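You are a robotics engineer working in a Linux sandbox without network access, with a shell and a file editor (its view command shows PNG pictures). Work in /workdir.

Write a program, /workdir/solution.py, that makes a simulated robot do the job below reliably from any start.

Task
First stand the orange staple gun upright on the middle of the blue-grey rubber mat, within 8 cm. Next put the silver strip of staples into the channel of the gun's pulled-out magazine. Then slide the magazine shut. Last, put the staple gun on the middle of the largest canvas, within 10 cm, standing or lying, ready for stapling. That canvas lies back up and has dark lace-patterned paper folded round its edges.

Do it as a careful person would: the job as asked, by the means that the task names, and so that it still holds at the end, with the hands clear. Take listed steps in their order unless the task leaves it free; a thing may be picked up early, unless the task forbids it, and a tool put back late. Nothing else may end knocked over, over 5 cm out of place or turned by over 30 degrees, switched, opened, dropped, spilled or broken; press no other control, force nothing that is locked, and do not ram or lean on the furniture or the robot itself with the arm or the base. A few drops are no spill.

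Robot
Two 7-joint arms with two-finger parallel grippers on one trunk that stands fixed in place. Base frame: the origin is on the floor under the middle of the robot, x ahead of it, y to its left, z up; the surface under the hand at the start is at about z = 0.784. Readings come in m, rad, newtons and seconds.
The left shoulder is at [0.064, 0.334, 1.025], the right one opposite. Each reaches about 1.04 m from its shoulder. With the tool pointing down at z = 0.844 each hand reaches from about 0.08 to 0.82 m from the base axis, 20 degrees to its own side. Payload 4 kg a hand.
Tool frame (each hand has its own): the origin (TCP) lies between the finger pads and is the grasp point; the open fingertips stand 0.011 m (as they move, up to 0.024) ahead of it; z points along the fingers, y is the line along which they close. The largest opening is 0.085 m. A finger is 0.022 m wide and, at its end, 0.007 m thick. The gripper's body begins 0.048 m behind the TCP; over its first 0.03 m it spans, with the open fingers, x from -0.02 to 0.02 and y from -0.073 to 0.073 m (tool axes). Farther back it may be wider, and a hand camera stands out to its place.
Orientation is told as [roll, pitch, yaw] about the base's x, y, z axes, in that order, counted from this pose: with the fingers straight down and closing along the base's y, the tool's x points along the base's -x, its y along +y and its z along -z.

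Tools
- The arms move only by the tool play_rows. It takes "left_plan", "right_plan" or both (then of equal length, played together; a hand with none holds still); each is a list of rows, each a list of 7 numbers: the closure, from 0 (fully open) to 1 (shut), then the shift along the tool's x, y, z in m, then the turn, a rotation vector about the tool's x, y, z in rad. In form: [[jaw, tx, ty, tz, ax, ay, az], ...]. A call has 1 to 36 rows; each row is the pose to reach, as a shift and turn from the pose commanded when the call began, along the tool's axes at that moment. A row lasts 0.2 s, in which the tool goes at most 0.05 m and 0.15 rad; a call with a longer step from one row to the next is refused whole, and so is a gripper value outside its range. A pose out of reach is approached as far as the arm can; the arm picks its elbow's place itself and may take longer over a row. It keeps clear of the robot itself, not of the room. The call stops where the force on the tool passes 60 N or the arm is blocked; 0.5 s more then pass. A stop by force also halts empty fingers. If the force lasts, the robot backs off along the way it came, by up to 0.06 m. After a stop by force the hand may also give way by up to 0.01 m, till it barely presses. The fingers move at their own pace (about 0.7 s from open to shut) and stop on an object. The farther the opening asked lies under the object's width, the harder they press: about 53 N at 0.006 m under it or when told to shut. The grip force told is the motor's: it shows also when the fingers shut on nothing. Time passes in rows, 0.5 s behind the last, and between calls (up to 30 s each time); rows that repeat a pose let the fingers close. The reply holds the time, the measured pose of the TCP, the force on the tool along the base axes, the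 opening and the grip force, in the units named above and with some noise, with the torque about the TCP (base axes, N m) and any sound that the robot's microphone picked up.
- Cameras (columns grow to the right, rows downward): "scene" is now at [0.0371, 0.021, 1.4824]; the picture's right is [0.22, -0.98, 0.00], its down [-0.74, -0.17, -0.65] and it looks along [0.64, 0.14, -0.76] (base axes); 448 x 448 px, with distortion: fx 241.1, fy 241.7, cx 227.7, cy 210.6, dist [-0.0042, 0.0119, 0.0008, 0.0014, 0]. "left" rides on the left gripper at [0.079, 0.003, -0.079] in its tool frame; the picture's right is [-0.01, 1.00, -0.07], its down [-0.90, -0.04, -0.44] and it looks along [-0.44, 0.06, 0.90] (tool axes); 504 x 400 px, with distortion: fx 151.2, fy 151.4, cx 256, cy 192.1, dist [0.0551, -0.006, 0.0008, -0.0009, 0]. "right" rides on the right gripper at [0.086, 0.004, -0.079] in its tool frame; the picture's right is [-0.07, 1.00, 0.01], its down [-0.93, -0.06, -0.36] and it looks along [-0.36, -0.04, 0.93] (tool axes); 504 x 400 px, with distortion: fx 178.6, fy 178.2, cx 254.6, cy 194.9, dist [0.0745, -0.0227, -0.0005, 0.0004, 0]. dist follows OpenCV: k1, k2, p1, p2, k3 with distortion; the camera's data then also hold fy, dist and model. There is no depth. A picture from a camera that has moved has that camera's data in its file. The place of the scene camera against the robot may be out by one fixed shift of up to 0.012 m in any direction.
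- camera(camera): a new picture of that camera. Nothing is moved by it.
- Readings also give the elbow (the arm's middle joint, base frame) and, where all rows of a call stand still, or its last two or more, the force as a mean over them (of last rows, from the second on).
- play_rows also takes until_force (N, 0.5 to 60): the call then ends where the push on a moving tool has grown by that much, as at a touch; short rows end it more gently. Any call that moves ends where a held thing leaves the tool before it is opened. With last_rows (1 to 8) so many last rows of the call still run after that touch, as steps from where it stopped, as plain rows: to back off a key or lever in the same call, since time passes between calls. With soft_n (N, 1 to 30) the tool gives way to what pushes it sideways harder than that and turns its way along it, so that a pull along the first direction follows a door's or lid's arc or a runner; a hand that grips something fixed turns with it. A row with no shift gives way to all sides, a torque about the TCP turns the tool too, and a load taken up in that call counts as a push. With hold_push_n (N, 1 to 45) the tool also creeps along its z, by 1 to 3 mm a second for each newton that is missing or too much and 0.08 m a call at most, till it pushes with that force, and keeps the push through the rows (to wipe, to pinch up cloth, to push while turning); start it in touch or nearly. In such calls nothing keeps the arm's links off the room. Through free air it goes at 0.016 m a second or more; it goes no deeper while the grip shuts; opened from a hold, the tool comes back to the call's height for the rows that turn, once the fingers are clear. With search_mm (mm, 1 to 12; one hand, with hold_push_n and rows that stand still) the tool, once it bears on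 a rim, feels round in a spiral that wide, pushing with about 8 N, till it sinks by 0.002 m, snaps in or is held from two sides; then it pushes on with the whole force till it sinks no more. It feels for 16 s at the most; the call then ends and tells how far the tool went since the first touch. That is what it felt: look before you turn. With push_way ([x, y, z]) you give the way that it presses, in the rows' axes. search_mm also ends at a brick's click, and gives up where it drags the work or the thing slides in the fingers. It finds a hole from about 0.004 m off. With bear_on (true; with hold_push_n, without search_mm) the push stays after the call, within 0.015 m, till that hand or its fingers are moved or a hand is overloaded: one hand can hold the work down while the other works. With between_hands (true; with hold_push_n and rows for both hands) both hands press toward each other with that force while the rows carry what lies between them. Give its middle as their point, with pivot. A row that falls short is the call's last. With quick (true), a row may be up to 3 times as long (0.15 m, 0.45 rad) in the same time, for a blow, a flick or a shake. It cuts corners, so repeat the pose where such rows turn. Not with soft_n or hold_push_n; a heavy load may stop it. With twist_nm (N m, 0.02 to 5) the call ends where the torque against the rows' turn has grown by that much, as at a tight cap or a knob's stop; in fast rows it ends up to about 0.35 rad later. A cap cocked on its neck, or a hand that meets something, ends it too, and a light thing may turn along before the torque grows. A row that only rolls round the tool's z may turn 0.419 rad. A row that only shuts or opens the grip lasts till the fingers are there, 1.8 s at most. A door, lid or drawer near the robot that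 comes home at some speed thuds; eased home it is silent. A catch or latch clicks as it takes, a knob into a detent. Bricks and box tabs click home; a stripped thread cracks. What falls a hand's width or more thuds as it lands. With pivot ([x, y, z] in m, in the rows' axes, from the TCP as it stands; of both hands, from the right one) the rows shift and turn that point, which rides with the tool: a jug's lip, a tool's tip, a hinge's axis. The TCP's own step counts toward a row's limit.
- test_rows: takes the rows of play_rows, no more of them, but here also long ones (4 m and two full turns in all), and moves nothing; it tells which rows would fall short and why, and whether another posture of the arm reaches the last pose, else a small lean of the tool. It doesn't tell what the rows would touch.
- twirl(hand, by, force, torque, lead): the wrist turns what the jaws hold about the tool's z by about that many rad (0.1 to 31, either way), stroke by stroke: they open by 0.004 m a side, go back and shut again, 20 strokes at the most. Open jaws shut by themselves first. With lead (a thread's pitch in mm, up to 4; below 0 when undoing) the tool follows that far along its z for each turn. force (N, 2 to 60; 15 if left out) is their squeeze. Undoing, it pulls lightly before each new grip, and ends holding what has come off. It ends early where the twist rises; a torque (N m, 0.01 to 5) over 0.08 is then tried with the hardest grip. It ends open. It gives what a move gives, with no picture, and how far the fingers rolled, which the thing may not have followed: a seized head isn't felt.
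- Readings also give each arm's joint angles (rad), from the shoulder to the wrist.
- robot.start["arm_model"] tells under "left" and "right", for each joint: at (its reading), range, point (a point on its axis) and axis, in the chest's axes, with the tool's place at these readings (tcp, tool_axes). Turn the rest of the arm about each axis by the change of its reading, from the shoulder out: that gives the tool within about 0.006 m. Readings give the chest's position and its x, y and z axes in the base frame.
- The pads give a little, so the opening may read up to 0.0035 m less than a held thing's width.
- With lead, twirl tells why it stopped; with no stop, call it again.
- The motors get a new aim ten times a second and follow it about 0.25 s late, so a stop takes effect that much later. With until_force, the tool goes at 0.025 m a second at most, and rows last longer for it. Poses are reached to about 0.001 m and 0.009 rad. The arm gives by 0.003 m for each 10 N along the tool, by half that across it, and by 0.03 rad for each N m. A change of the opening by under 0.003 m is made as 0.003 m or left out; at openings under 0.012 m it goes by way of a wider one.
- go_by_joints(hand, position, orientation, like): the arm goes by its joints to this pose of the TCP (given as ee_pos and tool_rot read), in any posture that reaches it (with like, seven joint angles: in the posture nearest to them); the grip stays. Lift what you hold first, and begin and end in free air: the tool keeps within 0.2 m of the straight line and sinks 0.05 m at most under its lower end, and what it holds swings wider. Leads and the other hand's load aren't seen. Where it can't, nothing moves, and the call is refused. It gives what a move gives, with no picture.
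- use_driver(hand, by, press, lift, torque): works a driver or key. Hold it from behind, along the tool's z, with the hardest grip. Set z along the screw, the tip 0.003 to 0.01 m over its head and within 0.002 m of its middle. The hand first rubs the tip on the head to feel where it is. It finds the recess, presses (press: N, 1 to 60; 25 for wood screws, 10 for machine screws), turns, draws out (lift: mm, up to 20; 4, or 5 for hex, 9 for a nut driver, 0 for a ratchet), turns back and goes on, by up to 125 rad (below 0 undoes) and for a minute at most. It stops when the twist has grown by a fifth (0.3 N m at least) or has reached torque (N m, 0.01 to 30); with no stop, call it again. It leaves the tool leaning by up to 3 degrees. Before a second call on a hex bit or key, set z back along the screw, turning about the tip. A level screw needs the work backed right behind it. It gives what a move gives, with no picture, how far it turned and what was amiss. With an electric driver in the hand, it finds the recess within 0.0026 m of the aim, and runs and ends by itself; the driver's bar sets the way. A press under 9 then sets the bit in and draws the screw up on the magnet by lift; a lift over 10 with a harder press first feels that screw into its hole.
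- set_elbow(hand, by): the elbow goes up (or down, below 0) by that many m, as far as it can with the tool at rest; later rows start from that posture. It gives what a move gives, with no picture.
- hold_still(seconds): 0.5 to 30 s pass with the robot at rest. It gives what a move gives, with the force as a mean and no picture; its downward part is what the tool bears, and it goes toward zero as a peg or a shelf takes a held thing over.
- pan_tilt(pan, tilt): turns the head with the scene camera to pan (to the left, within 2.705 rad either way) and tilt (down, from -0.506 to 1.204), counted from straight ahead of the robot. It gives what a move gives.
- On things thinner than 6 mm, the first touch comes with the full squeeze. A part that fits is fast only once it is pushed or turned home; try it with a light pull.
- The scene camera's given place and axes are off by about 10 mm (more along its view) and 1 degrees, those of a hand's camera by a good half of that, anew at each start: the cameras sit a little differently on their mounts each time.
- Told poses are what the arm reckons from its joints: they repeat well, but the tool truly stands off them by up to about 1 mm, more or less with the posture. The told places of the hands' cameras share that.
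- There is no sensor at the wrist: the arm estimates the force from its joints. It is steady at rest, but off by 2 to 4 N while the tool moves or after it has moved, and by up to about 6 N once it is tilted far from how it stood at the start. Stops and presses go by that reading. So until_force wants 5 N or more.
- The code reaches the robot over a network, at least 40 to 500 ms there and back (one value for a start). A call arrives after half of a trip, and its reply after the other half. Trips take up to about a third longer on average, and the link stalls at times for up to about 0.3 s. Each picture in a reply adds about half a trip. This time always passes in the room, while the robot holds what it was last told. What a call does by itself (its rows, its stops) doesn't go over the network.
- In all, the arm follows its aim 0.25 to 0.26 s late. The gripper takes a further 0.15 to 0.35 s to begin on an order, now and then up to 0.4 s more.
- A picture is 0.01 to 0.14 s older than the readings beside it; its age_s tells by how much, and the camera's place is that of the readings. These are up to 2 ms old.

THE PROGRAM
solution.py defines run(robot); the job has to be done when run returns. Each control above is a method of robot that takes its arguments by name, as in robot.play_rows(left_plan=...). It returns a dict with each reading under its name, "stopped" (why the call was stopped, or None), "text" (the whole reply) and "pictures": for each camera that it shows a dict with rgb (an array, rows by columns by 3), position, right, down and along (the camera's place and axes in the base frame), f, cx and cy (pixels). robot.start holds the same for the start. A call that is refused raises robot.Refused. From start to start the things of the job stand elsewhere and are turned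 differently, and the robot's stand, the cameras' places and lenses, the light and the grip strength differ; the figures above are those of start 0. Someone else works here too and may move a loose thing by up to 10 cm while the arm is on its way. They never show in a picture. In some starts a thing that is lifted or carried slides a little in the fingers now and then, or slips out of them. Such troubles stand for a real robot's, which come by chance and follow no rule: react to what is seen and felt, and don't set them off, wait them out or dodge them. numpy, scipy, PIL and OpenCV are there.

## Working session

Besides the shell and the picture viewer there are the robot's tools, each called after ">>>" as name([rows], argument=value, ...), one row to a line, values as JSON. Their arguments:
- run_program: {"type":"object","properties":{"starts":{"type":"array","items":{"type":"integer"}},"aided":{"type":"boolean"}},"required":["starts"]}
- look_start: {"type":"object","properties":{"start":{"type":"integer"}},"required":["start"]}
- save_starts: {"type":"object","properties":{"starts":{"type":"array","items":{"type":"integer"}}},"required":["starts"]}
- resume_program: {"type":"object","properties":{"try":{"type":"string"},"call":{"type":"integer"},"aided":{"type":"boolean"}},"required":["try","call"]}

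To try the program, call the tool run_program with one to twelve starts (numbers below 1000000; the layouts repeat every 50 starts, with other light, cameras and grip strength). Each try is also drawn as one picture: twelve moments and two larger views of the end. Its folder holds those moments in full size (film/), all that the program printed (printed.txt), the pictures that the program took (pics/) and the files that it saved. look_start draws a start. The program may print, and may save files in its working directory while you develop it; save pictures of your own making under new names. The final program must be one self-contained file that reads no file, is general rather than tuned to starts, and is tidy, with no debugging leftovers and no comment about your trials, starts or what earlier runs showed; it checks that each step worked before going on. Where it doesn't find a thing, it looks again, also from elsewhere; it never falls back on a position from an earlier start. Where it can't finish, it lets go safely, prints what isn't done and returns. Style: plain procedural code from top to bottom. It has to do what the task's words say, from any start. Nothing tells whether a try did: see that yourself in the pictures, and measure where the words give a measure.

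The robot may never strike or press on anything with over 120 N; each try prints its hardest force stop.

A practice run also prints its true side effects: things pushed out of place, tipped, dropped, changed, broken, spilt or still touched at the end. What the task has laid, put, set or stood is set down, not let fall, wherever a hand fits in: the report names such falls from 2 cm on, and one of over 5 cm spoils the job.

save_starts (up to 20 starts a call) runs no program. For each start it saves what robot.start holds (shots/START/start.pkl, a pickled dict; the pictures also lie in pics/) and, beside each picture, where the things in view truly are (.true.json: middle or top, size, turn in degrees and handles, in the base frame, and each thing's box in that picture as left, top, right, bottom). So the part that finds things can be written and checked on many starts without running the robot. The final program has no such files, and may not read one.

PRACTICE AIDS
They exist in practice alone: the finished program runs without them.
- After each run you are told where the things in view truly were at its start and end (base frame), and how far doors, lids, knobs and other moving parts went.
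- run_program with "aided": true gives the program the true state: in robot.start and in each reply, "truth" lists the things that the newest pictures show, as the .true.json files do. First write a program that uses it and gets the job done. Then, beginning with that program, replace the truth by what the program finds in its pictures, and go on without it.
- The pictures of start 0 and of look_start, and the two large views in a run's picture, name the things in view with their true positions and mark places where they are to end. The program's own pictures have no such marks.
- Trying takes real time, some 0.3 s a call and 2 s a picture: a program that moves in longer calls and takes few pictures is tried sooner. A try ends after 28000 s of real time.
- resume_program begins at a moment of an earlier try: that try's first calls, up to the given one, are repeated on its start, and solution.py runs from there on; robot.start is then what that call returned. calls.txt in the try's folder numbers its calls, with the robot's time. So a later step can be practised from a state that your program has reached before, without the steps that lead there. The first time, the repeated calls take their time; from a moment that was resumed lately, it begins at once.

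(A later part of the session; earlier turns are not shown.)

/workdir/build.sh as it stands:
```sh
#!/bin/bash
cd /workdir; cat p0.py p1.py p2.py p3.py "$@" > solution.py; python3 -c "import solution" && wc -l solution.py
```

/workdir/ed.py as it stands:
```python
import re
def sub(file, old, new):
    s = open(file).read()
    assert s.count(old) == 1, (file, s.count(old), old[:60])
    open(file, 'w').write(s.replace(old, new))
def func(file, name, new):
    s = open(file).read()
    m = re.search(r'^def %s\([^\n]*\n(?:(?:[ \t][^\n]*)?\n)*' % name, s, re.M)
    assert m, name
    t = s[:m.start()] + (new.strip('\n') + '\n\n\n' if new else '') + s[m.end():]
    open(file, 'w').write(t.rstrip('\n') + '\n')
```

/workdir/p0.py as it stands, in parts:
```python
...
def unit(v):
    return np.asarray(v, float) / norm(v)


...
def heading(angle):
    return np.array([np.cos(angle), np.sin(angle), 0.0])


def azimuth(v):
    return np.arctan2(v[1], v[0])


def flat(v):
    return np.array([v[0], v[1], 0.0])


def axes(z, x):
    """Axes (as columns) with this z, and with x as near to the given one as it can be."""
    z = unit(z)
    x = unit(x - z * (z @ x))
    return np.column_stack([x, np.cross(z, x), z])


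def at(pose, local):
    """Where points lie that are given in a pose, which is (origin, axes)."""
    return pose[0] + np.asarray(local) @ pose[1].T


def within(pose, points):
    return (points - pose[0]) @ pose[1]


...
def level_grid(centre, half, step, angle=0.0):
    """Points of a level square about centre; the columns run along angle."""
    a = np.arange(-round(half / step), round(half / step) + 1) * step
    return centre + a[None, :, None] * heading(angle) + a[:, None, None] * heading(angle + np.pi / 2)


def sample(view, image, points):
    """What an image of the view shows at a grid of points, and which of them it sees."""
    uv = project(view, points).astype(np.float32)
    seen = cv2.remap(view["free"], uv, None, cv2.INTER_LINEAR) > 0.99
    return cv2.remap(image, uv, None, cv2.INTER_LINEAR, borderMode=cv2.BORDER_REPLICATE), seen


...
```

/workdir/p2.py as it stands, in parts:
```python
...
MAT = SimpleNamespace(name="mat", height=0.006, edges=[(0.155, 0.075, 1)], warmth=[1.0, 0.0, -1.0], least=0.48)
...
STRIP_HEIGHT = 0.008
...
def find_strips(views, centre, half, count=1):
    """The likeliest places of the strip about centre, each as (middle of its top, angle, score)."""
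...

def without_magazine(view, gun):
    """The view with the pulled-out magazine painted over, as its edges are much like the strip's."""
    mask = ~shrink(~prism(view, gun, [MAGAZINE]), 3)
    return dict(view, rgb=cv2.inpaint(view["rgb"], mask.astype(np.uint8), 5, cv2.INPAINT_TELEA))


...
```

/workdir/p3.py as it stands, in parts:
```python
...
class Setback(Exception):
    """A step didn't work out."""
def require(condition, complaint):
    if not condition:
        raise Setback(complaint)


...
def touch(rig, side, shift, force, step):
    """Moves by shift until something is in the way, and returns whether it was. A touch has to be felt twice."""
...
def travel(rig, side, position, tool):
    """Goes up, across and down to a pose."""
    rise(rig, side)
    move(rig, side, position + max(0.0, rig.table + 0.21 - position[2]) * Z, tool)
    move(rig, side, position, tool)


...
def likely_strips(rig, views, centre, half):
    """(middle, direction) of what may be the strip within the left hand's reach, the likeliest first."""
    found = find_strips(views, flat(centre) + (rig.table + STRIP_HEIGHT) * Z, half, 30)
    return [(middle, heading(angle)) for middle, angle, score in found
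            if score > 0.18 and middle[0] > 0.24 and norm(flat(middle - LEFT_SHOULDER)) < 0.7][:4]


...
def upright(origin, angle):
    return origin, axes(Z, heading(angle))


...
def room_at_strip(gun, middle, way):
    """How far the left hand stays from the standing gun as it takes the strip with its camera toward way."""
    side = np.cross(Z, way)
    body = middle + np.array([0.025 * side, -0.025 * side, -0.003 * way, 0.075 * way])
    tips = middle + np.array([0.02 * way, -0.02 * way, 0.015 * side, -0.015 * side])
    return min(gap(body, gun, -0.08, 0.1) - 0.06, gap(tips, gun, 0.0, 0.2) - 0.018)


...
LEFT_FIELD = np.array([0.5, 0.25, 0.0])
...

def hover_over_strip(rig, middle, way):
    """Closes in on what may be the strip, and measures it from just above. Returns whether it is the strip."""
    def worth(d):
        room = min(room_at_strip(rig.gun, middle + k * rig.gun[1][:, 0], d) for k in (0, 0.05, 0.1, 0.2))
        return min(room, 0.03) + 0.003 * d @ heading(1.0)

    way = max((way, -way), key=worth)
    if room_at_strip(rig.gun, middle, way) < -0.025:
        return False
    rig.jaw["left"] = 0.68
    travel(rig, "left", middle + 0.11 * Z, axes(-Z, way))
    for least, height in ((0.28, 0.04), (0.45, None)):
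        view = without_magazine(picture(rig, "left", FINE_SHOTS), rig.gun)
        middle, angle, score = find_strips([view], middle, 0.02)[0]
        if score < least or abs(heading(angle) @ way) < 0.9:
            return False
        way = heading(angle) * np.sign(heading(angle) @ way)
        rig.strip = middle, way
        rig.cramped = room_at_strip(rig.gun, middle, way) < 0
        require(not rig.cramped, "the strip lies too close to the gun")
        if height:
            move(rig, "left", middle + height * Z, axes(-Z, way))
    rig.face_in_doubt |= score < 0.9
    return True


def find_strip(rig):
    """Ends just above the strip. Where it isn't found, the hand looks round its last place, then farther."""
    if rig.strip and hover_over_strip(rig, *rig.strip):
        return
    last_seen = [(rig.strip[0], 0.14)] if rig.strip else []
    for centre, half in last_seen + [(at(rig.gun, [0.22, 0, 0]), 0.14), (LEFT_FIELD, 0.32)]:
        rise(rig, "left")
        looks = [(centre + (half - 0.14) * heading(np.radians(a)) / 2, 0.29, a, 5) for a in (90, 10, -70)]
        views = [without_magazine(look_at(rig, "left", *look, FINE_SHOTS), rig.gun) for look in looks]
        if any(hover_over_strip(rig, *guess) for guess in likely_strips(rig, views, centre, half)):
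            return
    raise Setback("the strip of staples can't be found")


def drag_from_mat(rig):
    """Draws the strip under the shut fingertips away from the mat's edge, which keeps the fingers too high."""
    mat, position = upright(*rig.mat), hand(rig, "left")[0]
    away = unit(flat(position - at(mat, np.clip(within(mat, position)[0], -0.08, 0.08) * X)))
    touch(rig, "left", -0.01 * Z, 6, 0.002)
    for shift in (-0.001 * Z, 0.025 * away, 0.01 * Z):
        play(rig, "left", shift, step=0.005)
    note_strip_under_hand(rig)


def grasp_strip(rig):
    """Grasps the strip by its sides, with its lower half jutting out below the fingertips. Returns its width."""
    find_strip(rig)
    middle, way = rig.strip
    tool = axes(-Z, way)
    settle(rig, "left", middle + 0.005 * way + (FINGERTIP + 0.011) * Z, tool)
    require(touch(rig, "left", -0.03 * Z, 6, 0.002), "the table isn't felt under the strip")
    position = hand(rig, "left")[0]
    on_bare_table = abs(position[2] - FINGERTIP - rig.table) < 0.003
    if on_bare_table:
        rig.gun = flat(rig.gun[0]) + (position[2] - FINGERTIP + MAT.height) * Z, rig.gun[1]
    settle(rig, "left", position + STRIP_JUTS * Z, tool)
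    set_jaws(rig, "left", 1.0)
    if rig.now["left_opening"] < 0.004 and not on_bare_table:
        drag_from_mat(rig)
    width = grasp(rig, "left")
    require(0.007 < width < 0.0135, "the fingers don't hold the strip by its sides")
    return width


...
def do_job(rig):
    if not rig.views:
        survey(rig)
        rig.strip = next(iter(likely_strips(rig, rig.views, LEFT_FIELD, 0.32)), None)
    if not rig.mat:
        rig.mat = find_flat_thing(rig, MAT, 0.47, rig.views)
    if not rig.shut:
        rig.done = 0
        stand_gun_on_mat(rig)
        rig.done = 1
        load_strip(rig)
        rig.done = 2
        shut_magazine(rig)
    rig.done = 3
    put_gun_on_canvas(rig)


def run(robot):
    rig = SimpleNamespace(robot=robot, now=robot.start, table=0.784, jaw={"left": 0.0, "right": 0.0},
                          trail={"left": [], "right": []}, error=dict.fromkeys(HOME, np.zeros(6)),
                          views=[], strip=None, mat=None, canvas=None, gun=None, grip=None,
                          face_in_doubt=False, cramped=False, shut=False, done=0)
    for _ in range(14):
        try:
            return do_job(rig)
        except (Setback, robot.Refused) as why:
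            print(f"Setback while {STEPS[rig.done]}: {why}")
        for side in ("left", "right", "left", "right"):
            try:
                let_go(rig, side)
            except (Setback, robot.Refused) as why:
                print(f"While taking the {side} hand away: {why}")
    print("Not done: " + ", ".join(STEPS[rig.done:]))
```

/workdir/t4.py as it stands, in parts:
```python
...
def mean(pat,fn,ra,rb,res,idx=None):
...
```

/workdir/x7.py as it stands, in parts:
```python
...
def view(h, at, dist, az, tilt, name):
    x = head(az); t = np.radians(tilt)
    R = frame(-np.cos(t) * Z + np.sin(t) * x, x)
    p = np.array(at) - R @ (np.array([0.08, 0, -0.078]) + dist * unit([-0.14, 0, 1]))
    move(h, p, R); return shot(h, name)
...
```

View /workdir/v/a.png

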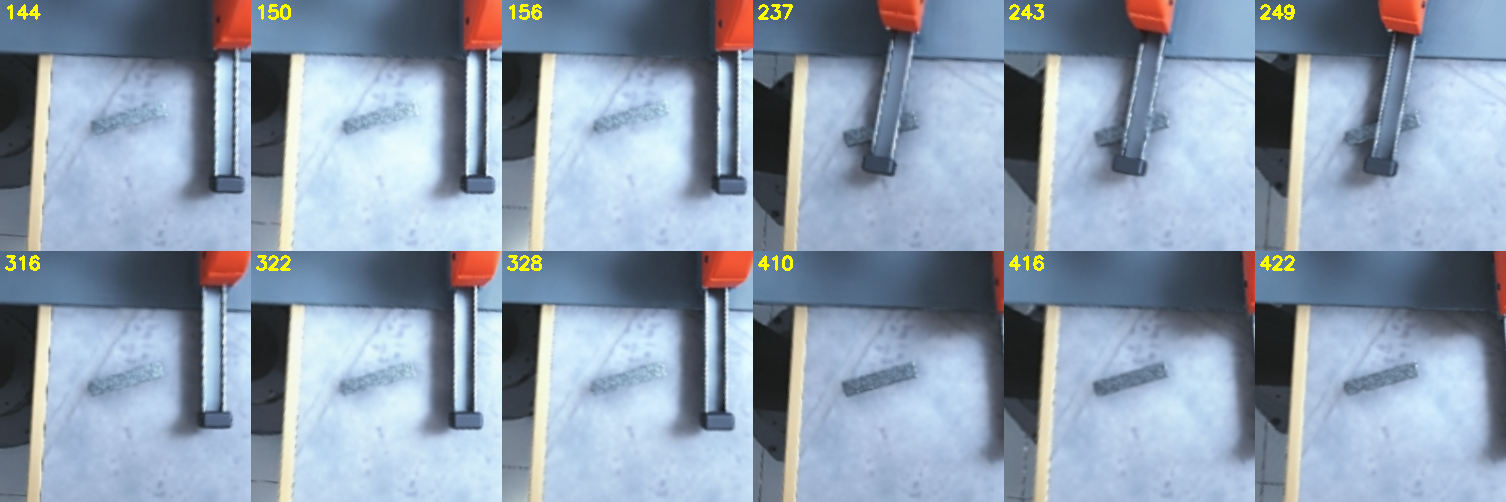

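```bash
cd /workdir && PYTHONPATH=. python3 - <<'EOF'
from ed import sub
sub('p2.py','''def without_magazine(view, gun):''','''def in_glare(view, spot):
    """Whether the light's reflection washes out the table round a spot."""
    colour, seen = sample(view, view["rgb"], level_grid(spot, 0.035, 0.0025))
    return np.sum(seen & (colour.mean(-1) > 228)) > seen.sum() / 2


def without_magazine(view, gun):''')
sub('p3.py','''    """(middle, direction) of what may be the strip within the left hand's reach, the likeliest first."""
    found = find_strips(views, flat(centre) + (rig.table + STRIP_HEIGHT) * Z, half, 30)
    return [(middle, heading(angle)) for middle, angle, score in found''','''    """(middle, direction, score) of what may be the strip within the left hand's reach, the likeliest first."""
    found = find_strips(views, flat(centre) + (rig.table + STRIP_HEIGHT) * Z, half, 30)
    return [(middle, heading(angle), score) for middle, angle, score in found''')
sub('p3.py','''        rig.strip = next(iter(likely_strips(rig, rig.views, LEFT_FIELD, 0.32)), None)''',
'''        rig.strip = next((guess[:2] for guess in likely_strips(rig, rig.views, LEFT_FIELD, 0.32)), None)''')
sub('p3.py','''def hover_over_strip(rig, middle, way):
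    """Closes in on what may be the strip, and measures it from just above. Returns whether it is the strip."""
''','''def hover_over_strip(rig, middle, way, score=0.0):
    """Closes in on what may be the strip, and measures it from just above. Returns whether it is the strip.
    The score tells how well it has just shown from other sides; in glare, that has to do."""
''')
sub('p3.py','''    if room_at_strip(rig.gun, middle, way) < -0.025:
        return False
    rig.jaw["left"] = 0.68
''','''    tries_in_vain = sum(norm(middle - place) < 0.04 for place in rig.tried)
    if room_at_strip(rig.gun, middle, way) < -0.025 or tries_in_vain > 1 + 3 * score:
        return False
    rig.tried.append(middle)
    rig.jaw["left"], angle = 0.68, azimuth(way)
''')
sub('p3.py','''        middle, angle, score = find_strips([view], middle, 0.02)[0]
''','''        if not in_glare(view, middle):
            middle, angle, score = find_strips([view], middle, 0.02)[0]
''')
sub('p3.py','''            return
    raise Setback("the strip of staples can't be found")''','''            return
    rig.tried = []
    raise Setback("the strip of staples can't be found")''')
sub('p3.py','''    away = unit(flat(position - at(mat, np.clip(within(mat, position)[0], -0.08, 0.08) * X)))
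    touch(rig, "left", -0.01 * Z, 6, 0.002)
''','''    away = unit(flat(position - at(mat, np.clip(within(mat, position)[0], -0.08, 0.08) * X)))
    require(all(np.abs(within(mat, position)[:2]) < np.add(MAT.edges[0][:2], 0.03)), "the left hand shut on nothing")
    touch(rig, "left", -0.01 * Z, 6, 0.002)
''')
sub('p3.py','''    require(0.007 < width < 0.0135, "the fingers don't hold the strip by its sides")
''','''    require(0.007 < width < 0.0135, "the fingers don't hold the strip by its sides")
    rig.tried = []
''')
sub('p3.py','''views=[], strip=None,''','''views=[], tried=[], strip=None,''')
EOF
grep -n "def drag_from_mat" -A34 p3.py
```

```text
582:def drag_from_mat(rig):
583-    """Draws the strip under the shut fingertips away from the mat's edge, which keeps the fingers too high."""
584-    mat, position = upright(*rig.mat), hand(rig, "left")[0]
585-    away = unit(flat(position - at(mat, np.clip(within(mat, position)[0], -0.08, 0.08) * X)))
586-    require(all(np.abs(within(mat, position)[:2]) < np.add(MAT.edges[0][:2], 0.03)), "the left hand shut on nothing")
587-    touch(rig, "left", -0.01 * Z, 6, 0.002)
588-    for shift in (-0.001 * Z, 0.025 * away, 0.01 * Z):
589-        play(rig, "left", shift, step=0.005)
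590-    note_strip_under_hand(rig)
591-
592-
593-def grasp_strip(rig):
594-    """Grasps the strip by its sides, with its lower half jutting out below the fingertips. Returns its width."""
595-    find_strip(rig)
596-    middle, way = rig.strip
597-    tool = axes(-Z, way)
598-    settle(rig, "left", middle + 0.005 * way + (FINGERTIP + 0.011) * Z, tool)
599-    require(touch(rig, "left", -0.03 * Z, 6, 0.002), "the table isn't felt under the strip")
600-    position = hand(rig, "left")[0]
601-    on_bare_table = abs(position[2] - FINGERTIP - rig.table) < 0.003
602-    if on_bare_table:
603-        rig.gun = flat(rig.gun[0]) + (position[2] - FINGERTIP + MAT.height) * Z, rig.gun[1]
604-    settle(rig, "left", position + STRIP_JUTS * Z, tool)
605-    set_jaws(rig, "left", 1.0)
606-    if rig.now["left_opening"] < 0.004 and not on_bare_table:
607-        drag_from_mat(rig)
608-    width = grasp(rig, "left")
609-    require(0.007 < width < 0.0135, "the fingers don't hold the strip by its sides")
610-    rig.tried = []
611-    return width
612-
613-
614-def crown_is_up(rig):
615-    """Lets go of the lying strip and feels with one fingertip whether it is closed on top."""
616-    position, tool = hand(rig, "left")
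```

```bash
cd /workdir && PYTHONPATH=. python3 - <<'EOF'
from ed import sub
sub('p3.py','''    require(all(np.abs(within(mat, position)[:2]) < np.add(MAT.edges[0][:2], 0.03)), "the left hand shut on nothing")
''','')
sub('p3.py','''    if rig.now["left_opening"] < 0.004 and not on_bare_table:
''','''    near_mat = all(np.abs(within(upright(*rig.mat), position)[:2]) - MAT.edges[0][:2] < 0.03)
    if rig.now["left_opening"] < 0.004 and near_mat and not on_bare_table:
''')
sub('p3.py','''    rig.jaw["left"], angle = 0.68, azimuth(way)
    travel(rig, "left", middle + 0.11 * Z, axes(-Z, way))
''','''    rig.jaw["left"] = 0.68
    travel(rig, "left", middle + 0.11 * Z, axes(-Z, way))
    angle = azimuth(way)
''')
EOF
./build.sh dbg.py; sed -n '/^def hover_over_strip/,/^def drag_from_mat/p' p3.py; grep -n "fell\|lost" runs/072_start51597/printed.txt; sed -n 38,80p runs/072_start51597/calls.txt | tr '\n' ';'
```

```text
1440 solution.py
def hover_over_strip(rig, middle, way, score=0.0):
    """Closes in on what may be the strip, and measures it from just above. Returns whether it is the strip.
    The score tells how well it has just shown from other sides; in glare, that has to do."""
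    def worth(d):
        room = min(room_at_strip(rig.gun, middle + k * rig.gun[1][:, 0], d) for k in (0, 0.05, 0.1, 0.2))
        return min(room, 0.03) + 0.003 * d @ heading(1.0)

    way = max((way, -way), key=worth)
    tries_in_vain = sum(norm(middle - place) < 0.04 for place in rig.tried)
    if room_at_strip(rig.gun, middle, way) < -0.025 or tries_in_vain > 1 + 3 * score:
        return False
    rig.tried.append(middle)
    rig.jaw["left"] = 0.68
    travel(rig, "left", middle + 0.11 * Z, axes(-Z, way))
    angle = azimuth(way)
    for least, height in ((0.28, 0.04), (0.45, None)):
        view = without_magazine(picture(rig, "left", FINE_SHOTS), rig.gun)
        if not in_glare(view, middle):
            middle, angle, score = find_strips([view], middle, 0.02)[0]
        if score < least or abs(heading(angle) @ way) < 0.9:
            return False
        way = heading(angle) * np.sign(heading(angle) @ way)
        rig.strip = middle, way
        rig.cramped = room_at_strip(rig.gun, middle, way) < 0
        require(not rig.cramped, "the strip lies too close to the gun")
        if height:
            move(rig, "left", middle + height * Z, axes(-Z, way))
    rig.face_in_doubt |= score < 0.9
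    return True


def find_strip(rig):
    """Ends just above the strip. Where it isn't found, the hand looks round its last place, then farther."""
    if rig.strip and hover_over_strip(rig, *rig.strip):
        return
    last_seen = [(rig.strip[0], 0.14)] if rig.strip else []
    for centre, half in last_seen + [(at(rig.gun, [0.22, 0, 0]), 0.14), (LEFT_FIELD, 0.32)]:
        rise(rig, "left")
        looks = [(centre + (half - 0.14) * heading(np.radians(a)) / 2, 0.29, a, 5) for a in (90, 10, -70)]
        views = [without_magazine(look_at(rig, "left", *look, FINE_SHOTS), rig.gun) for look in looks]
        if any(hover_over_strip(rig, *guess) for guess in likely_strips(rig, views, centre, half)):
            return
    rig.tried = []
    raise Setback("the strip of staples can't be found")


def drag_from_mat(rig):
1:Setback while standing the gun on the mat: the right hand fell short
2:Setback while loading the strip: the left hand lost its hold
38 79.6 s play_rows;39 85.7 s go_by_joints;40 96.7 s play_rows;41 98.0 s hold_still;42 98.4 s camera;43 103.2 s play_rows;44 104.6 s hold_still;45 104.9 s camera;46 107.9 s play_rows;47 109.7 s play_rows;48 111.1 s play_rows;49 112.5 s hold_still;50 112.9 s camera;51 115.4 s play_rows;52 116.8 s hold_still;53 117.1 s camera;54 119.7 s play_rows;55 121.1 s hold_still;56 121.5 s camera;57 123.1 s play_rows;58 124.4 s hold_still;59 124.9 s camera;60 128.7 s play_rows;61 130.1 s hold_still;62 130.6 s camera;63 132.7 s play_rows;64 133.8 s play_rows;65 135.0 s play_rows;66 136.2 s play_rows;67 138.7 s play_rows;68 140.8 s play_rows;69 143.8 s play_rows;70 145.6 s play_rows;71 147.2 s play_rows;72 148.6 s play_rows;73 150.2 s play_rows;74 151.7 s play_rows;75 153.6 s play_rows;76 155.2 s play_rows;77 164.6 s go_by_joints;78 166.0 s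 play_rows;79 167.5 s hold_still;80 167.9 s camera;
```

>>> run_program(starts=[51329], aided=true)

```text
start 51329: the program ran to its end; ended at 567 s after 357 calls; force stops 0; side effects: none; picture: runs/074_start51329/film.png
truly, at the start (base frame, m): staple gun middle [0.574, -0.244, 0.79], turned 168.0 degrees; iron rest top [0.395, -0.041, 0.781], turned -88.0 degrees; strip of staples middle [0.346, 0.085, 0.779], turned -99.0 degrees; staple channel top [0.509, -0.102, 0.793], turned 168.0 degrees; staple magazine middle [0.512, -0.085, 0.793], slid to 0.0949 (shut 0.0, open 0.095); large canvas middle [0.768, 0.074, 0.784], turned -162.0 degrees; silicone iron rest middle [0.395, -0.041, 0.778], turned -88.0 degrees; staple gun lever middle [0.651, -0.233, 0.788], turned to -0.0 degrees (shut 0.0, open 27.0)
truly, at the end (base frame, m): staple gun middle [0.758, 0.067, 0.836], turned -35.0 degrees; iron rest top [0.395, -0.041, 0.781], turned -88.0 degrees; strip of staples middle [15.668, -29.939, -100.001], turned 0.0 degrees; staple channel top [0.787, 0.109, 0.78], turned -35.0 degrees; staple magazine middle [0.796, 0.123, 0.784], slid to 0.0 (shut 0.0, open 0.095); large canvas middle [0.768, 0.074, 0.784], turned -162.0 degrees; staple box middle [0.57, 0.575, 0.785], turned -142.0 degrees; staple lifter middle [0.633, 0.484, 0.786], turned 17.0 degrees; pine offcut middle [0.544, 0.7, 0.785], turned 30.0 degrees; silicone iron rest middle [0.395, -0.041, 0.778], turned -88.0 degrees; sanding block middle [0.57, 0.813, 0.79], turned -1.0 degrees
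truly, parts that move: staple magazine slides from 0 (shut) to 95 (open) mm: 94.9 at the start, -0 to 94.9 on the way, 0 at the end; staple gun lever turns from 0 (shut) to 27 (open) degrees: -0 at the start, -0 to -0 on the way, -0 at the end
```

View /workdir/runs/072_start51597/film.png

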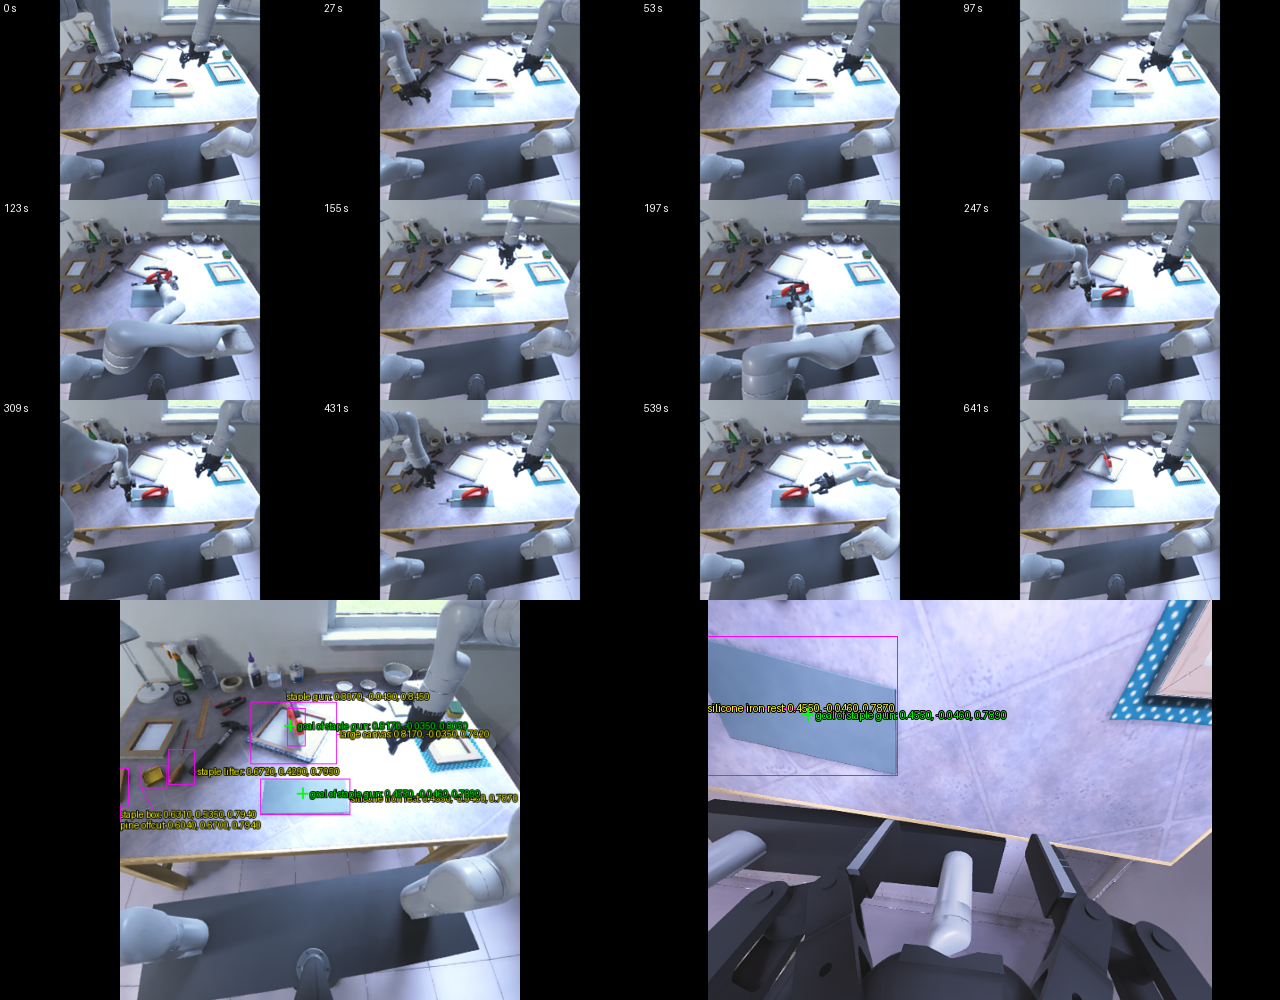

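```bash
cd /workdir && grep -E "find_strips|hover_over|Setback|crown|take_strip" runs/074_start51329/printed.txt | cut -c1-110; ./build.sh && md5sum solution.py && mkdir -p old/v13 && cp p0.py p1.py p2.py p3.py solution.py old/v13/ && awk 'length>120' solution.py | wc -l
```

```text
> do_job/find_strips (([0.3452 0.0844 0.7837] 3.0020 1.1041) ([0.3704 0.0592 0.7837] 1.6057 0.4646) ([ 0.5168 
> find_strip/hover_over_strip False 0.1s
> find_strip/find_strips (([0.344  0.0844 0.7837] 3.0020 0.8127) ([0.254  0.028  0.7837] 0.7679 0.3930) ([0.24
> find_strip/hover_over_strip True 0.1s
> take_strip/find_strip None 2.2s
> take_strip/crown_is_up True 0.0s
> find_strip/hover_over_strip False 0.1s
> find_strip/find_strips (([0.344  0.0832 0.7837] 3.0020 0.8158) ([0.2516 0.0232 0.7837] 0.4887 0.4019) ([0.24
> find_strip/hover_over_strip True 0.2s
> take_strip/find_strip None 2.3s
> do_job/take_strip True 4.6s
Setback while loading the strip: the left hand lost its hold
> hover_over_strip/find_strips (([0.3592 0.1782 0.7837] 0.6981 1.5022)) 2.6s
> hover_over_strip/find_strips (([0.3592 0.1774 0.7837] 0.6981 1.6214)) 2.6s
> find_strip/hover_over_strip True 5.4s
> take_strip/find_strip None 5.4s
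> take_strip/crown_is_up True 0.0s
> hover_over_strip/find_strips (([0.36   0.1774 0.7837] 0.6981 1.5508)) 2.6s
> hover_over_strip/find_strips (([0.36   0.1766 0.7837] 0.6981 1.7229)) 2.7s
> find_strip/hover_over_strip True 5.4s
> take_strip/find_strip None 5.4s
> do_job/take_strip True 10.9s
1372 solution.py
3d0cb69cbe2732187952f36f87a9d9a5  solution.py
0
```

>>> run_program(starts=[52029,52050,52101,52154,52206,52259,52310,52363,52415,52467,52518,52571])

```text
start 52029: the program ran to its end; ended at 744 s after 552 calls; force stops 0; side effects: none; picture: runs/075_start52029/film.png
truly, at the start (base frame, m): staple gun middle [0.574, -0.244, 0.79], turned 168.0 degrees; iron rest top [0.395, -0.041, 0.781], turned -88.0 degrees; strip of staples middle [0.346, 0.085, 0.779], turned -99.0 degrees; staple channel top [0.509, -0.102, 0.793], turned 168.0 degrees; staple magazine middle [0.512, -0.085, 0.793], slid to 0.0949 (shut 0.0, open 0.095); large canvas middle [0.768, 0.074, 0.784], turned -162.0 degrees; silicone iron rest middle [0.395, -0.041, 0.778], turned -88.0 degrees; staple gun lever middle [0.65, -0.233, 0.788], turned to -0.0 degrees (shut 0.0, open 27.0); black lace paper middle [0.767, 0.071, 0.78], its own corners [[0.848, 0.261, 0.792], [0.578, 0.161, 0.797], [0.671, -0.12, 0.776], [0.944, -0.028, 0.794]], 87% lying open
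truly, at the end (base frame, m): staple gun middle [0.757, 0.063, 0.836], turned -35.0 degrees; iron rest top [0.395, -0.041, 0.781], turned -88.0 degrees; strip of staples middle [15.668, -29.939, -100.001], turned -6.0 degrees; staple channel top [0.786, 0.105, 0.78], turned -35.0 degrees; staple magazine middle [0.796, 0.119, 0.784], slid to 0.0 (shut 0.0, open 0.095); large canvas middle [0.768, 0.074, 0.784], turned -162.0 degrees; staple box middle [0.57, 0.575, 0.785], turned -142.0 degrees; staple lifter middle [0.633, 0.484, 0.786], turned 17.0 degrees; pine offcut middle [0.544, 0.7, 0.785], turned 30.0 degrees; silicone iron rest middle [0.395, -0.041, 0.778], turned -88.0 degrees; sanding block middle [0.57, 0.813, 0.79], turned -1.0 degrees
truly, parts that move: staple magazine slides from 0 (shut) to 95 (open) mm: 94.9 at the start, -0 to 95 on the way, 0 at the end; staple gun lever turns from 0 (shut) to 27 (open) degrees: -0 at the start, -0 to -0 on the way, -0 at the end
Setback while loading the strip: the left hand shut on nothing
Setback while loading the strip: the strip lies too close to the gun
Setback while loading the strip: the strip lies too close to the gun
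Setback while loading the strip: the left hand shut on nothing

start 52050: the program ran to its end; ended at 476 s after 229 calls; force stops 0; side effects: none; picture: runs/075_start52050/film.png
truly, at the start (base frame, m): staple gun middle [0.549, -0.161, 0.797], turned -153.0 degrees; iron rest top [0.451, 0.163, 0.789], turned -80.0 degrees; strip of staples middle [0.337, 0.401, 0.787], turned 62.0 degrees; staple channel top [0.478, -0.022, 0.797], turned -153.0 degrees; staple magazine middle [0.481, -0.004, 0.797], slid to 0.095 (shut 0.0, open 0.095); large canvas middle [0.913, 0.179, 0.792], turned -82.0 degrees; silicone iron rest middle [0.451, 0.163, 0.786], turned -80.0 degrees; staple gun lever middle [0.625, -0.148, 0.797], turned to -0.0 degrees (shut 0.0, open 27.0); staple lifter middle [0.596, 0.562, 0.795], turned -4.0 degrees
truly, at the end (base frame, m): staple gun middle [0.896, 0.152, 0.844], turned -39.0 degrees; iron rest top [0.451, 0.162, 0.789], turned -81.0 degrees; strip of staples middle [16.732, -29.277, -99.993], turned 179.0 degrees; staple channel top [0.929, 0.191, 0.788], turned -39.0 degrees; staple magazine middle [0.939, 0.204, 0.793], slid to 0.0 (shut 0.0, open 0.095); large canvas middle [0.913, 0.18, 0.792], turned -82.0 degrees; staple lifter middle [0.596, 0.562, 0.795], turned -4.0 degrees; staple box middle [0.505, 0.656, 0.793], turned -32.0 degrees; pine offcut middle [0.511, 0.768, 0.793], turned -6.0 degrees; silicone iron rest middle [0.451, 0.162, 0.786], turned -81.0 degrees; small canvas middle [0.736, -0.554, 0.792], turned -80.0 degrees; sanding block middle [0.441, 0.894, 0.798], turned 0.0 degrees; teal dotted cotton middle [0.736, -0.555, 0.784], its own corners [[0.578, -0.442, 0.784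], [0.623, -0.709, 0.784], [0.891, -0.666, 0.784], [0.846, -0.399, 0.784]], 100% lying open
truly, parts that move: staple magazine slides from 0 (shut) to 95 (open) mm: 95 at the start, -0 to 95 on the way, 0 at the end; staple gun lever turns from 0 (shut) to 27 (open) degrees: -0 at the start, -0 to -0 on the way, -0 at the end
Setback while standing the gun on the mat: the right hand lost its hold
Setback while putting the gun on the canvas: the right hand lost its hold

start 52101: the program ran to its end; ended at 367 s after 187 calls; force stops 0; side effects: none; picture: runs/075_start52101/film.png
truly, at the start (base frame, m): staple gun middle [0.515, -0.257, 0.789], turned 162.0 degrees; iron rest top [0.398, -0.001, 0.779], turned -98.0 degrees; strip of staples middle [0.652, 0.203, 0.778], turned -178.0 degrees; staple channel top [0.464, -0.109, 0.792], turned 162.0 degrees; staple magazine middle [0.47, -0.092, 0.792], slid to 0.0949 (shut 0.0, open 0.095); large canvas middle [0.91, 0.03, 0.782], turned 86.0 degrees; staple gun lever middle [0.592, -0.254, 0.787], turned to -0.0 degrees (shut 0.0, open 27.0); silicone iron rest middle [0.398, -0.001, 0.777], turned -98.0 degrees
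truly, at the end (base frame, m): staple gun middle [0.901, 0.038, 0.835], turned -51.0 degrees; iron rest top [0.398, -0.001, 0.779], turned -98.0 degrees; strip of staples middle [12.413, -31.37, -100.002], turned 180.0 degrees; staple channel top [0.941, 0.07, 0.779], turned -51.0 degrees; staple magazine middle [0.954, 0.081, 0.783], slid to 0.0 (shut 0.0, open 0.095); large canvas middle [0.911, 0.03, 0.782], turned 86.0 degrees; staple box middle [0.589, 0.554, 0.784], turned -151.0 degrees; staple lifter middle [0.651, 0.453, 0.785], turned -8.0 degrees; pine offcut middle [0.555, 0.71, 0.784], turned -13.0 degrees; silicone iron rest middle [0.398, -0.001, 0.777], turned -98.0 degrees
truly, parts that move: staple magazine slides from 0 (shut) to 95 (open) mm: 94.9 at the start, -0 to 94.9 on the way, 0 at the end; staple gun lever turns from 0 (shut) to 27 (open) degrees: -0 at the start, -0 to -0 on the way, -0 at the end

start 52154: the program ran to its end; ended at 357 s after 191 calls; force stops 0; side effects: none; picture: runs/075_start52154/film.png
truly, at the start (base frame, m): staple gun middle [0.509, -0.285, 0.801], turned 165.0 degrees; iron rest top [0.353, -0.088, 0.791], turned 101.0 degrees; strip of staples middle [0.472, 0.324, 0.79], turned 43.0 degrees; staple channel top [0.451, -0.139, 0.804], turned 165.0 degrees; staple magazine middle [0.455, -0.122, 0.804], slid to 0.0949 (shut 0.0, open 0.095); large canvas middle [0.833, 0.012, 0.794], turned -63.0 degrees; silicone iron rest middle [0.353, -0.088, 0.789], turned 101.0 degrees; staple gun lever middle [0.585, -0.278, 0.799], turned to -0.0 degrees (shut 0.0, open 27.0); staple lifter middle [0.597, 0.425, 0.797], turned -2.0 degrees
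truly, at the end (base frame, m): staple gun middle [0.831, 0.004, 0.847], turned -41.0 degrees; iron rest top [0.353, -0.088, 0.791], turned 101.0 degrees; strip of staples middle [13.963, -30.757, -99.99], turned -2.0 degrees; staple channel top [0.865, 0.042, 0.791], turned -41.0 degrees; staple magazine middle [0.876, 0.055, 0.795], slid to 0.0 (shut 0.0, open 0.095); large canvas middle [0.833, 0.012, 0.794], turned -63.0 degrees; staple box middle [0.531, 0.527, 0.796], turned -73.0 degrees; staple lifter middle [0.597, 0.425, 0.797], turned -2.0 degrees; pine offcut middle [0.55, 0.651, 0.796], turned 29.0 degrees; silicone iron rest middle [0.353, -0.088, 0.789], turned 101.0 degrees; sanding block middle [0.561, 0.771, 0.801], turned -4.0 degrees
truly, parts that move: staple magazine slides from 0 (shut) to 95 (open) mm: 94.9 at the start, -0 to 95 on the way, 0 at the end; staple gun lever turns from 0 (shut) to 27 (open) degrees: -0 at the start, -0 to -0 on the way, -0 at the end

start 52206: the program ran to its end; ended at 613 s after 429 calls; force stops 0; side effects: none; picture: runs/075_start52206/film.png
truly, at the start (base frame, m): staple gun middle [0.579, -0.359, 0.798], turned 166.0 degrees; iron rest top [0.531, -0.123, 0.789], turned 80.0 degrees; strip of staples middle [0.343, 0.308, 0.787], turned 14.0 degrees; staple channel top [0.52, -0.214, 0.801], turned 166.0 degrees; staple magazine middle [0.524, -0.197, 0.801], slid to 0.0949 (shut 0.0, open 0.095); large canvas middle [0.935, -0.032, 0.792], turned -169.0 degrees; staple gun lever middle [0.656, -0.352, 0.796], turned to -0.0 degrees (shut 0.0, open 27.0); silicone iron rest middle [0.531, -0.123, 0.786], turned 80.0 degrees; staple lifter middle [0.686, 0.362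, 0.794], turned 0.0 degrees
truly, at the end (base frame, m): staple gun middle [0.925, -0.04, 0.844], turned -46.0 degrees; iron rest top [0.531, -0.123, 0.789], turned 80.0 degrees; strip of staples middle [14.291, -30.717, -99.993], turned 0.0 degrees; staple channel top [0.962, -0.004, 0.788], turned -46.0 degrees; staple magazine middle [0.974, 0.008, 0.792], slid to 0.0 (shut 0.0, open 0.095); large canvas middle [0.935, -0.032, 0.792], turned -169.0 degrees; silicone iron rest middle [0.531, -0.123, 0.786], turned 80.0 degrees; pine offcut middle [0.583, 0.588, 0.793], turned 29.0 degrees; staple box middle [0.603, 0.452, 0.793], turned -82.0 degrees; sanding block middle [0.623, 0.697, 0.798], turned -4.0 degrees; staple lifter middle [0.686, 0.362, 0.794], turned 0.0 degrees
truly, parts that move: staple magazine slides from 0 (shut) to 95 (open) mm: 94.9 at the start, -0 to 95 on the way, 0 at the end; staple gun lever turns from 0 (shut) to 27 (open) degrees: -0 at the start, -0 to -0 on the way, -0 at the end
Setback while standing the gun on the mat: the gun is no longer where it was seen
Setback while standing the gun on the mat: the right hand lost its hold
Setback while loading the strip: the left hand lost its hold
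Setback while loading the strip: the left hand lost its hold

start 52259: the program ran to its end; ended at 625 s after 432 calls; force stops 0; side effects: none; picture: runs/075_start52259/film.png
truly, at the start (base frame, m): staple gun middle [0.493, -0.271, 0.793], turned 158.0 degrees; iron rest top [0.468, 0.03, 0.784], turned 9.0 degrees; strip of staples middle [0.334, 0.264, 0.782], turned -86.0 degrees; staple channel top [0.455, -0.119, 0.796], turned 158.0 degrees; staple magazine middle [0.462, -0.103, 0.796], slid to 0.095 (shut 0.0, open 0.095); large canvas middle [0.784, -0.127, 0.787], turned 177.0 degrees; staple gun lever middle [0.57, -0.275, 0.791], turned to -0.0 degrees (shut 0.0, open 27.0); silicone iron rest middle [0.468, 0.03, 0.781], turned 9.0 degrees; black lace paper middle [0.782, -0.129, 0.783], its own corners [[0.926, 0.019, 0.795], [0.638, 0.024, 0.8], [0.623, -0.272, 0.779], [0.911, -0.286, 0.797]], 86% lying open
truly, at the end (base frame, m): staple gun middle [0.774, -0.127, 0.839], turned -49.0 degrees; iron rest top [0.467, 0.03, 0.784], turned 9.0 degrees; strip of staples middle [9.803, -32.255, -99.998], turned 0.0 degrees; staple channel top [0.813, -0.093, 0.783], turned -49.0 degrees; staple magazine middle [0.826, -0.082, 0.787], slid to 0.0 (shut 0.0, open 0.095); large canvas middle [0.784, -0.127, 0.787], turned 177.0 degrees; staple box middle [0.636, 0.514, 0.788], turned -133.0 degrees; staple lifter middle [0.691, 0.419, 0.789], turned -7.0 degrees; staple gun lever middle [0.779, -0.123, 0.916], turned to -0.0 degrees (shut 0.0, open 27.0); pine offcut middle [0.66, 0.69, 0.788], turned -25.0 degrees; silicone iron rest middle [0.467, 0.03, 0.781], turned 9.0 degrees
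truly, parts that move: staple magazine slides from 0 (shut) to 95 (open) mm: 95 at the start, -0 to 95 on the way, 0 at the end; staple gun lever turns from 0 (shut) to 27 (open) degrees: -0 at the start, -0 to -0 on the way, -0 at the end
Setback while loading the strip: the left hand lost its hold

start 52310: the program ran to its end; ended at 375 s after 189 calls; force stops 0; side effects: none; picture: runs/075_start52310/film.png
truly, at the start (base frame, m): staple gun middle [0.545, -0.19, 0.793], turned -154.0 degrees; iron rest top [0.347, -0.011, 0.785], turned 12.0 degrees; strip of staples middle [0.282, 0.249, 0.783], turned -171.0 degrees; staple channel top [0.476, -0.05, 0.793], turned -154.0 degrees; staple magazine middle [0.479, -0.032, 0.793], slid to 0.095 (shut 0.0, open 0.095); large canvas middle [0.832, 0.109, 0.788], turned -65.0 degrees; staple gun lever middle [0.621, -0.178, 0.793], turned to -0.0 degrees (shut 0.0, open 27.0); silicone iron rest middle [0.347, -0.011, 0.782], turned 12.0 degrees
truly, at the end (base frame, m): staple gun middle [0.831, 0.105, 0.84], turned -35.0 degrees; iron rest top [0.346, -0.011, 0.785], turned 11.0 degrees; strip of staples middle [16.201, -29.593, -99.997], turned -179.0 degrees; staple channel top [0.86, 0.147, 0.784], turned -35.0 degrees; staple magazine middle [0.87, 0.161, 0.788], slid to 0.0 (shut 0.0, open 0.095); large canvas middle [0.832, 0.109, 0.788], turned -65.0 degrees; staple box middle [0.521, 0.606, 0.789], turned -89.0 degrees; staple lifter middle [0.599, 0.52, 0.79], turned 9.0 degrees; pine offcut middle [0.52, 0.747, 0.789], turned -21.0 degrees; silicone iron rest middle [0.346, -0.011, 0.782], turned 11.0 degrees
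truly, parts that move: staple magazine slides from 0 (shut) to 95 (open) mm: 95 at the start, -0 to 95 on the way, 0 at the end; staple gun lever turns from 0 (shut) to 27 (open) degrees: -0 at the start, -0 to -0 on the way, -0 at the end

start 52363: the program ran to its end; ended at 372 s after 199 calls; force stops 0; side effects: none; picture: runs/075_start52363/film.png
truly, at the start (base frame, m): staple gun middle [0.567, -0.165, 0.786], turned -155.0 degrees; iron rest top [0.46, 0.191, 0.777], turned -86.0 degrees; strip of staples middle [0.361, 0.325, 0.776], turned 125.0 degrees; staple channel top [0.501, -0.022, 0.786], turned -155.0 degrees; staple magazine middle [0.505, -0.005, 0.786], slid to 0.095 (shut 0.0, open 0.095); large canvas middle [0.814, 0.085, 0.78], turned -78.0 degrees; silicone iron rest middle [0.46, 0.191, 0.775], turned -86.0 degrees; staple gun lever middle [0.643, -0.154, 0.785], turned to -0.0 degrees (shut 0.0, open 27.0); staple lifter middle [0.634, 0.555, 0.783], turned -6.0 degrees; claw hammer middle [0.725, 0.413, 0.787], turned 17.0 degrees
truly, at the end (base frame, m): staple gun middle [0.81, 0.079, 0.833], turned -36.0 degrees; iron rest top [0.46, 0.191, 0.777], turned -86.0 degrees; strip of staples middle [15.695, -29.843, -100.004], turned -180.0 degrees; staple channel top [0.84, 0.12, 0.777], turned -36.0 degrees; staple magazine middle [0.85, 0.134, 0.781], slid to 0.0 (shut 0.0, open 0.095); large canvas middle [0.814, 0.085, 0.78], turned -78.0 degrees; staple lifter middle [0.634, 0.555, 0.783], turned -6.0 degrees; staple box middle [0.568, 0.652, 0.782], turned -76.0 degrees; pine offcut middle [0.502, 0.79, 0.782], turned 31.0 degrees; silicone iron rest middle [0.46, 0.191, 0.775], turned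 -86.0 degrees
truly, parts that move: staple magazine slides from 0 (shut) to 95 (open) mm: 95 at the start, 0 to 95 on the way, 0 at the end; staple gun lever turns from 0 (shut) to 27 (open) degrees: -0 at the start, -0 to -0 on the way, -0 at the end
Setback while standing the gun on the mat: the gun is no longer where it was seen

start 52415: the program ran to its end; ended at 352 s after 235 calls; force stops 0; side effects: none; picture: runs/075_start52415/film.png
truly, at the start (base frame, m): staple gun middle [0.493, -0.234, 0.788], turned -159.0 degrees; iron rest top [0.406, 0.082, 0.78], turned -75.0 degrees; strip of staples middle [0.423, 0.318, 0.778], turned -80.0 degrees; staple channel top [0.438, -0.087, 0.788], turned -159.0 degrees; staple magazine middle [0.442, -0.07, 0.788], slid to 0.095 (shut 0.0, open 0.095); large canvas middle [0.797, -0.016, 0.783], turned -12.0 degrees; silicone iron rest middle [0.406, 0.082, 0.777], turned -75.0 degrees; staple gun lever middle [0.57, -0.228, 0.788], turned to -0.0 degrees (shut 0.0, open 27.0)
truly, at the end (base frame, m): staple gun middle [0.771, -0.013, 0.835], turned -55.0 degrees; iron rest top [0.406, 0.082, 0.78], turned -75.0 degrees; strip of staples middle [13.474, -30.912, -100.002], turned -1.0 degrees; staple channel top [0.813, 0.016, 0.779], turned -55.0 degrees; staple magazine middle [0.826, 0.026, 0.783], slid to 0.0 (shut 0.0, open 0.095); large canvas middle [0.797, -0.016, 0.783], turned -12.0 degrees; staple box middle [0.548, 0.571, 0.784], turned -104.0 degrees; staple lifter middle [0.605, 0.473, 0.785], turned 1.0 degrees; pine offcut middle [0.52, 0.747, 0.784], turned 7.0 degrees; small canvas middle [0.637, -0.644, 0.783], turned -86.0 degrees; sanding block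 middle [0.564, 0.821, 0.789], turned -5.0 degrees; teal dotted cotton middle [0.637, -0.645, 0.775], its own corners [[0.492, -0.516, 0.775], [0.508, -0.786, 0.775], [0.779, -0.771, 0.775], [0.763, -0.502, 0.775]], 100% lying open
truly, parts that move: staple magazine slides from 0 (shut) to 95 (open) mm: 95 at the start, -0 to 95 on the way, 0 at the end; staple gun lever turns from 0 (shut) to 27 (open) degrees: -0 at the start, -0 to -0 on the way, -0 at the end

start 52467: the program ran to its end; ended at 340 s after 192 calls; force stops 0; side effects: none; picture: runs/075_start52467/film.png
truly, at the start (base frame, m): staple gun middle [0.526, -0.246, 0.796], turned 164.0 degrees; iron rest top [0.375, 0.029, 0.787], turned 32.0 degrees; strip of staples middle [0.679, 0.245, 0.785], turned 94.0 degrees; staple channel top [0.472, -0.099, 0.799], turned 164.0 degrees; staple magazine middle [0.477, -0.082, 0.799], slid to 0.0949 (shut 0.0, open 0.095); large canvas middle [0.847, -0.08, 0.79], turned 177.0 degrees; staple gun lever middle [0.603, -0.242, 0.794], turned to -0.0 degrees (shut 0.0, open 27.0); silicone iron rest middle [0.375, 0.029, 0.784], turned 32.0 degrees
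truly, at the end (base frame, m): staple gun middle [0.836, -0.086, 0.842], turned -47.0 degrees; iron rest top [0.374, 0.027, 0.787], turned 31.0 degrees; strip of staples middle [13.074, -31.103, -99.995], turned -180.0 degrees; staple channel top [0.873, -0.051, 0.786], turned -47.0 degrees; staple magazine middle [0.886, -0.039, 0.79], slid to 0.0 (shut 0.0, open 0.095); large canvas middle [0.847, -0.08, 0.79], turned 177.0 degrees; staple box middle [0.591, 0.557, 0.791], turned -117.0 degrees; staple lifter middle [0.646, 0.462, 0.793], turned -2.0 degrees; pine offcut middle [0.593, 0.727, 0.791], turned -19.0 degrees; silicone iron rest middle [0.374, 0.027, 0.784], turned 31.0 degrees
truly, parts that move: staple magazine slides from 0 (shut) to 95 (open) mm: 94.9 at the start, 0 to 94.9 on the way, 0 at the end; staple gun lever turns from 0 (shut) to 27 (open) degrees: -0 at the start, -0 to -0 on the way, -0 at the end

start 52518: the program ran to its end; ended at 356 s after 211 calls; force stops 0; side effects: none; picture: runs/075_start52518/film.png
truly, at the start (base frame, m): staple gun middle [0.52, -0.249, 0.791], turned -163.0 degrees; iron rest top [0.368, -0.038, 0.782], turned -5.0 degrees; strip of staples middle [0.331, 0.314, 0.781], turned -95.0 degrees; staple channel top [0.474, -0.099, 0.791], turned -163.0 degrees; staple magazine middle [0.48, -0.083, 0.791], slid to 0.095 (shut 0.0, open 0.095); large canvas middle [0.765, 0.078, 0.785], turned 94.0 degrees; silicone iron rest middle [0.368, -0.038, 0.78], turned -5.0 degrees; staple gun lever middle [0.597, -0.249, 0.79], turned to -0.0 degrees (shut 0.0, open 27.0); black lace paper middle [0.763, 0.079, 0.781], its own corners [[0.927, -0.046, 0.794], [0.897, 0.24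, 0.799], [0.602, 0.22, 0.777], [0.622, -0.067, 0.796]], 86% lying open; staple lifter middle [0.679, 0.457, 0.788], turned -10.0 degrees
truly, at the end (base frame, m): staple gun middle [0.759, 0.08, 0.838], turned -39.0 degrees; iron rest top [0.368, -0.037, 0.782], turned -5.0 degrees; strip of staples middle [11.482, -31.705, -99.999], turned 0.0 degrees; staple channel top [0.791, 0.12, 0.781], turned -39.0 degrees; staple magazine middle [0.802, 0.133, 0.786], slid to 0.0 (shut 0.0, open 0.095); large canvas middle [0.765, 0.078, 0.785], turned 94.0 degrees; staple box middle [0.629, 0.557, 0.787], turned -48.0 degrees; staple lifter middle [0.679, 0.457, 0.788], turned -10.0 degrees; silicone iron rest middle [0.368, -0.037, 0.78], turned -5.0 degrees; pine offcut middle [0.63, 0.703, 0.787], turned -47.0 degrees
truly, parts that move: staple magazine slides from 0 (shut) to 95 (open) mm: 95 at the start, 0 to 95 on the way, 0 at the end; staple gun lever turns from 0 (shut) to 27 (open) degrees: -0 at the start, -0 to -0 on the way, -0 at the end

start 52571: the program ran to its end; ended at 358 s after 221 calls; force stops 0; side effects: none; picture: runs/075_start52571/film.png
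truly, at the start (base frame, m): staple gun middle [0.487, -0.198, 0.802], turned 165.0 degrees; iron rest top [0.428, 0.104, 0.793], turned -153.0 degrees; strip of staples middle [0.303, 0.326, 0.791], turned -56.0 degrees; staple channel top [0.429, -0.053, 0.805], turned 165.0 degrees; staple magazine middle [0.434, -0.036, 0.805], slid to 0.0949 (shut 0.0, open 0.095); large canvas middle [0.788, 0.107, 0.796], turned -73.0 degrees; staple gun lever middle [0.564, -0.191, 0.8], turned to -0.0 degrees (shut 0.0, open 27.0); silicone iron rest middle [0.428, 0.104, 0.79], turned -153.0 degrees
truly, at the end (base frame, m): staple gun middle [0.785, 0.1, 0.848], turned -34.0 degrees; iron rest top [0.428, 0.103, 0.793], turned -152.0 degrees; strip of staples middle [13.925, -30.678, -99.989], turned 1.0 degrees; staple channel top [0.814, 0.142, 0.792], turned -34.0 degrees; staple magazine middle [0.823, 0.156, 0.796], slid to 0.0 (shut 0.0, open 0.095); large canvas middle [0.788, 0.107, 0.796], turned -73.0 degrees; staple lifter middle [0.584, 0.511, 0.798], turned -4.0 degrees; staple box middle [0.523, 0.622, 0.797], turned -94.0 degrees; pine offcut middle [0.479, 0.766, 0.797], turned 17.0 degrees; small canvas middle [0.635, -0.607, 0.796], turned -85.0 degrees; teal dotted cotton middle [0.635, -0.607, 0.788], its own corners [[0.488, -0.481, 0.788], [0.508, -0.75, 0.788], [0.779, -0.732, 0.788], [0.759, -0.462, 0.788]], 100% lying open
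truly, parts that move: staple magazine slides from 0 (shut) to 95 (open) mm: 94.9 at the start, -0 to 95 on the way, 0 at the end; staple gun lever turns from 0 (shut) to 27 (open) degrees: -0 at the start, -0 to -0 on the way, -0 at the end
```

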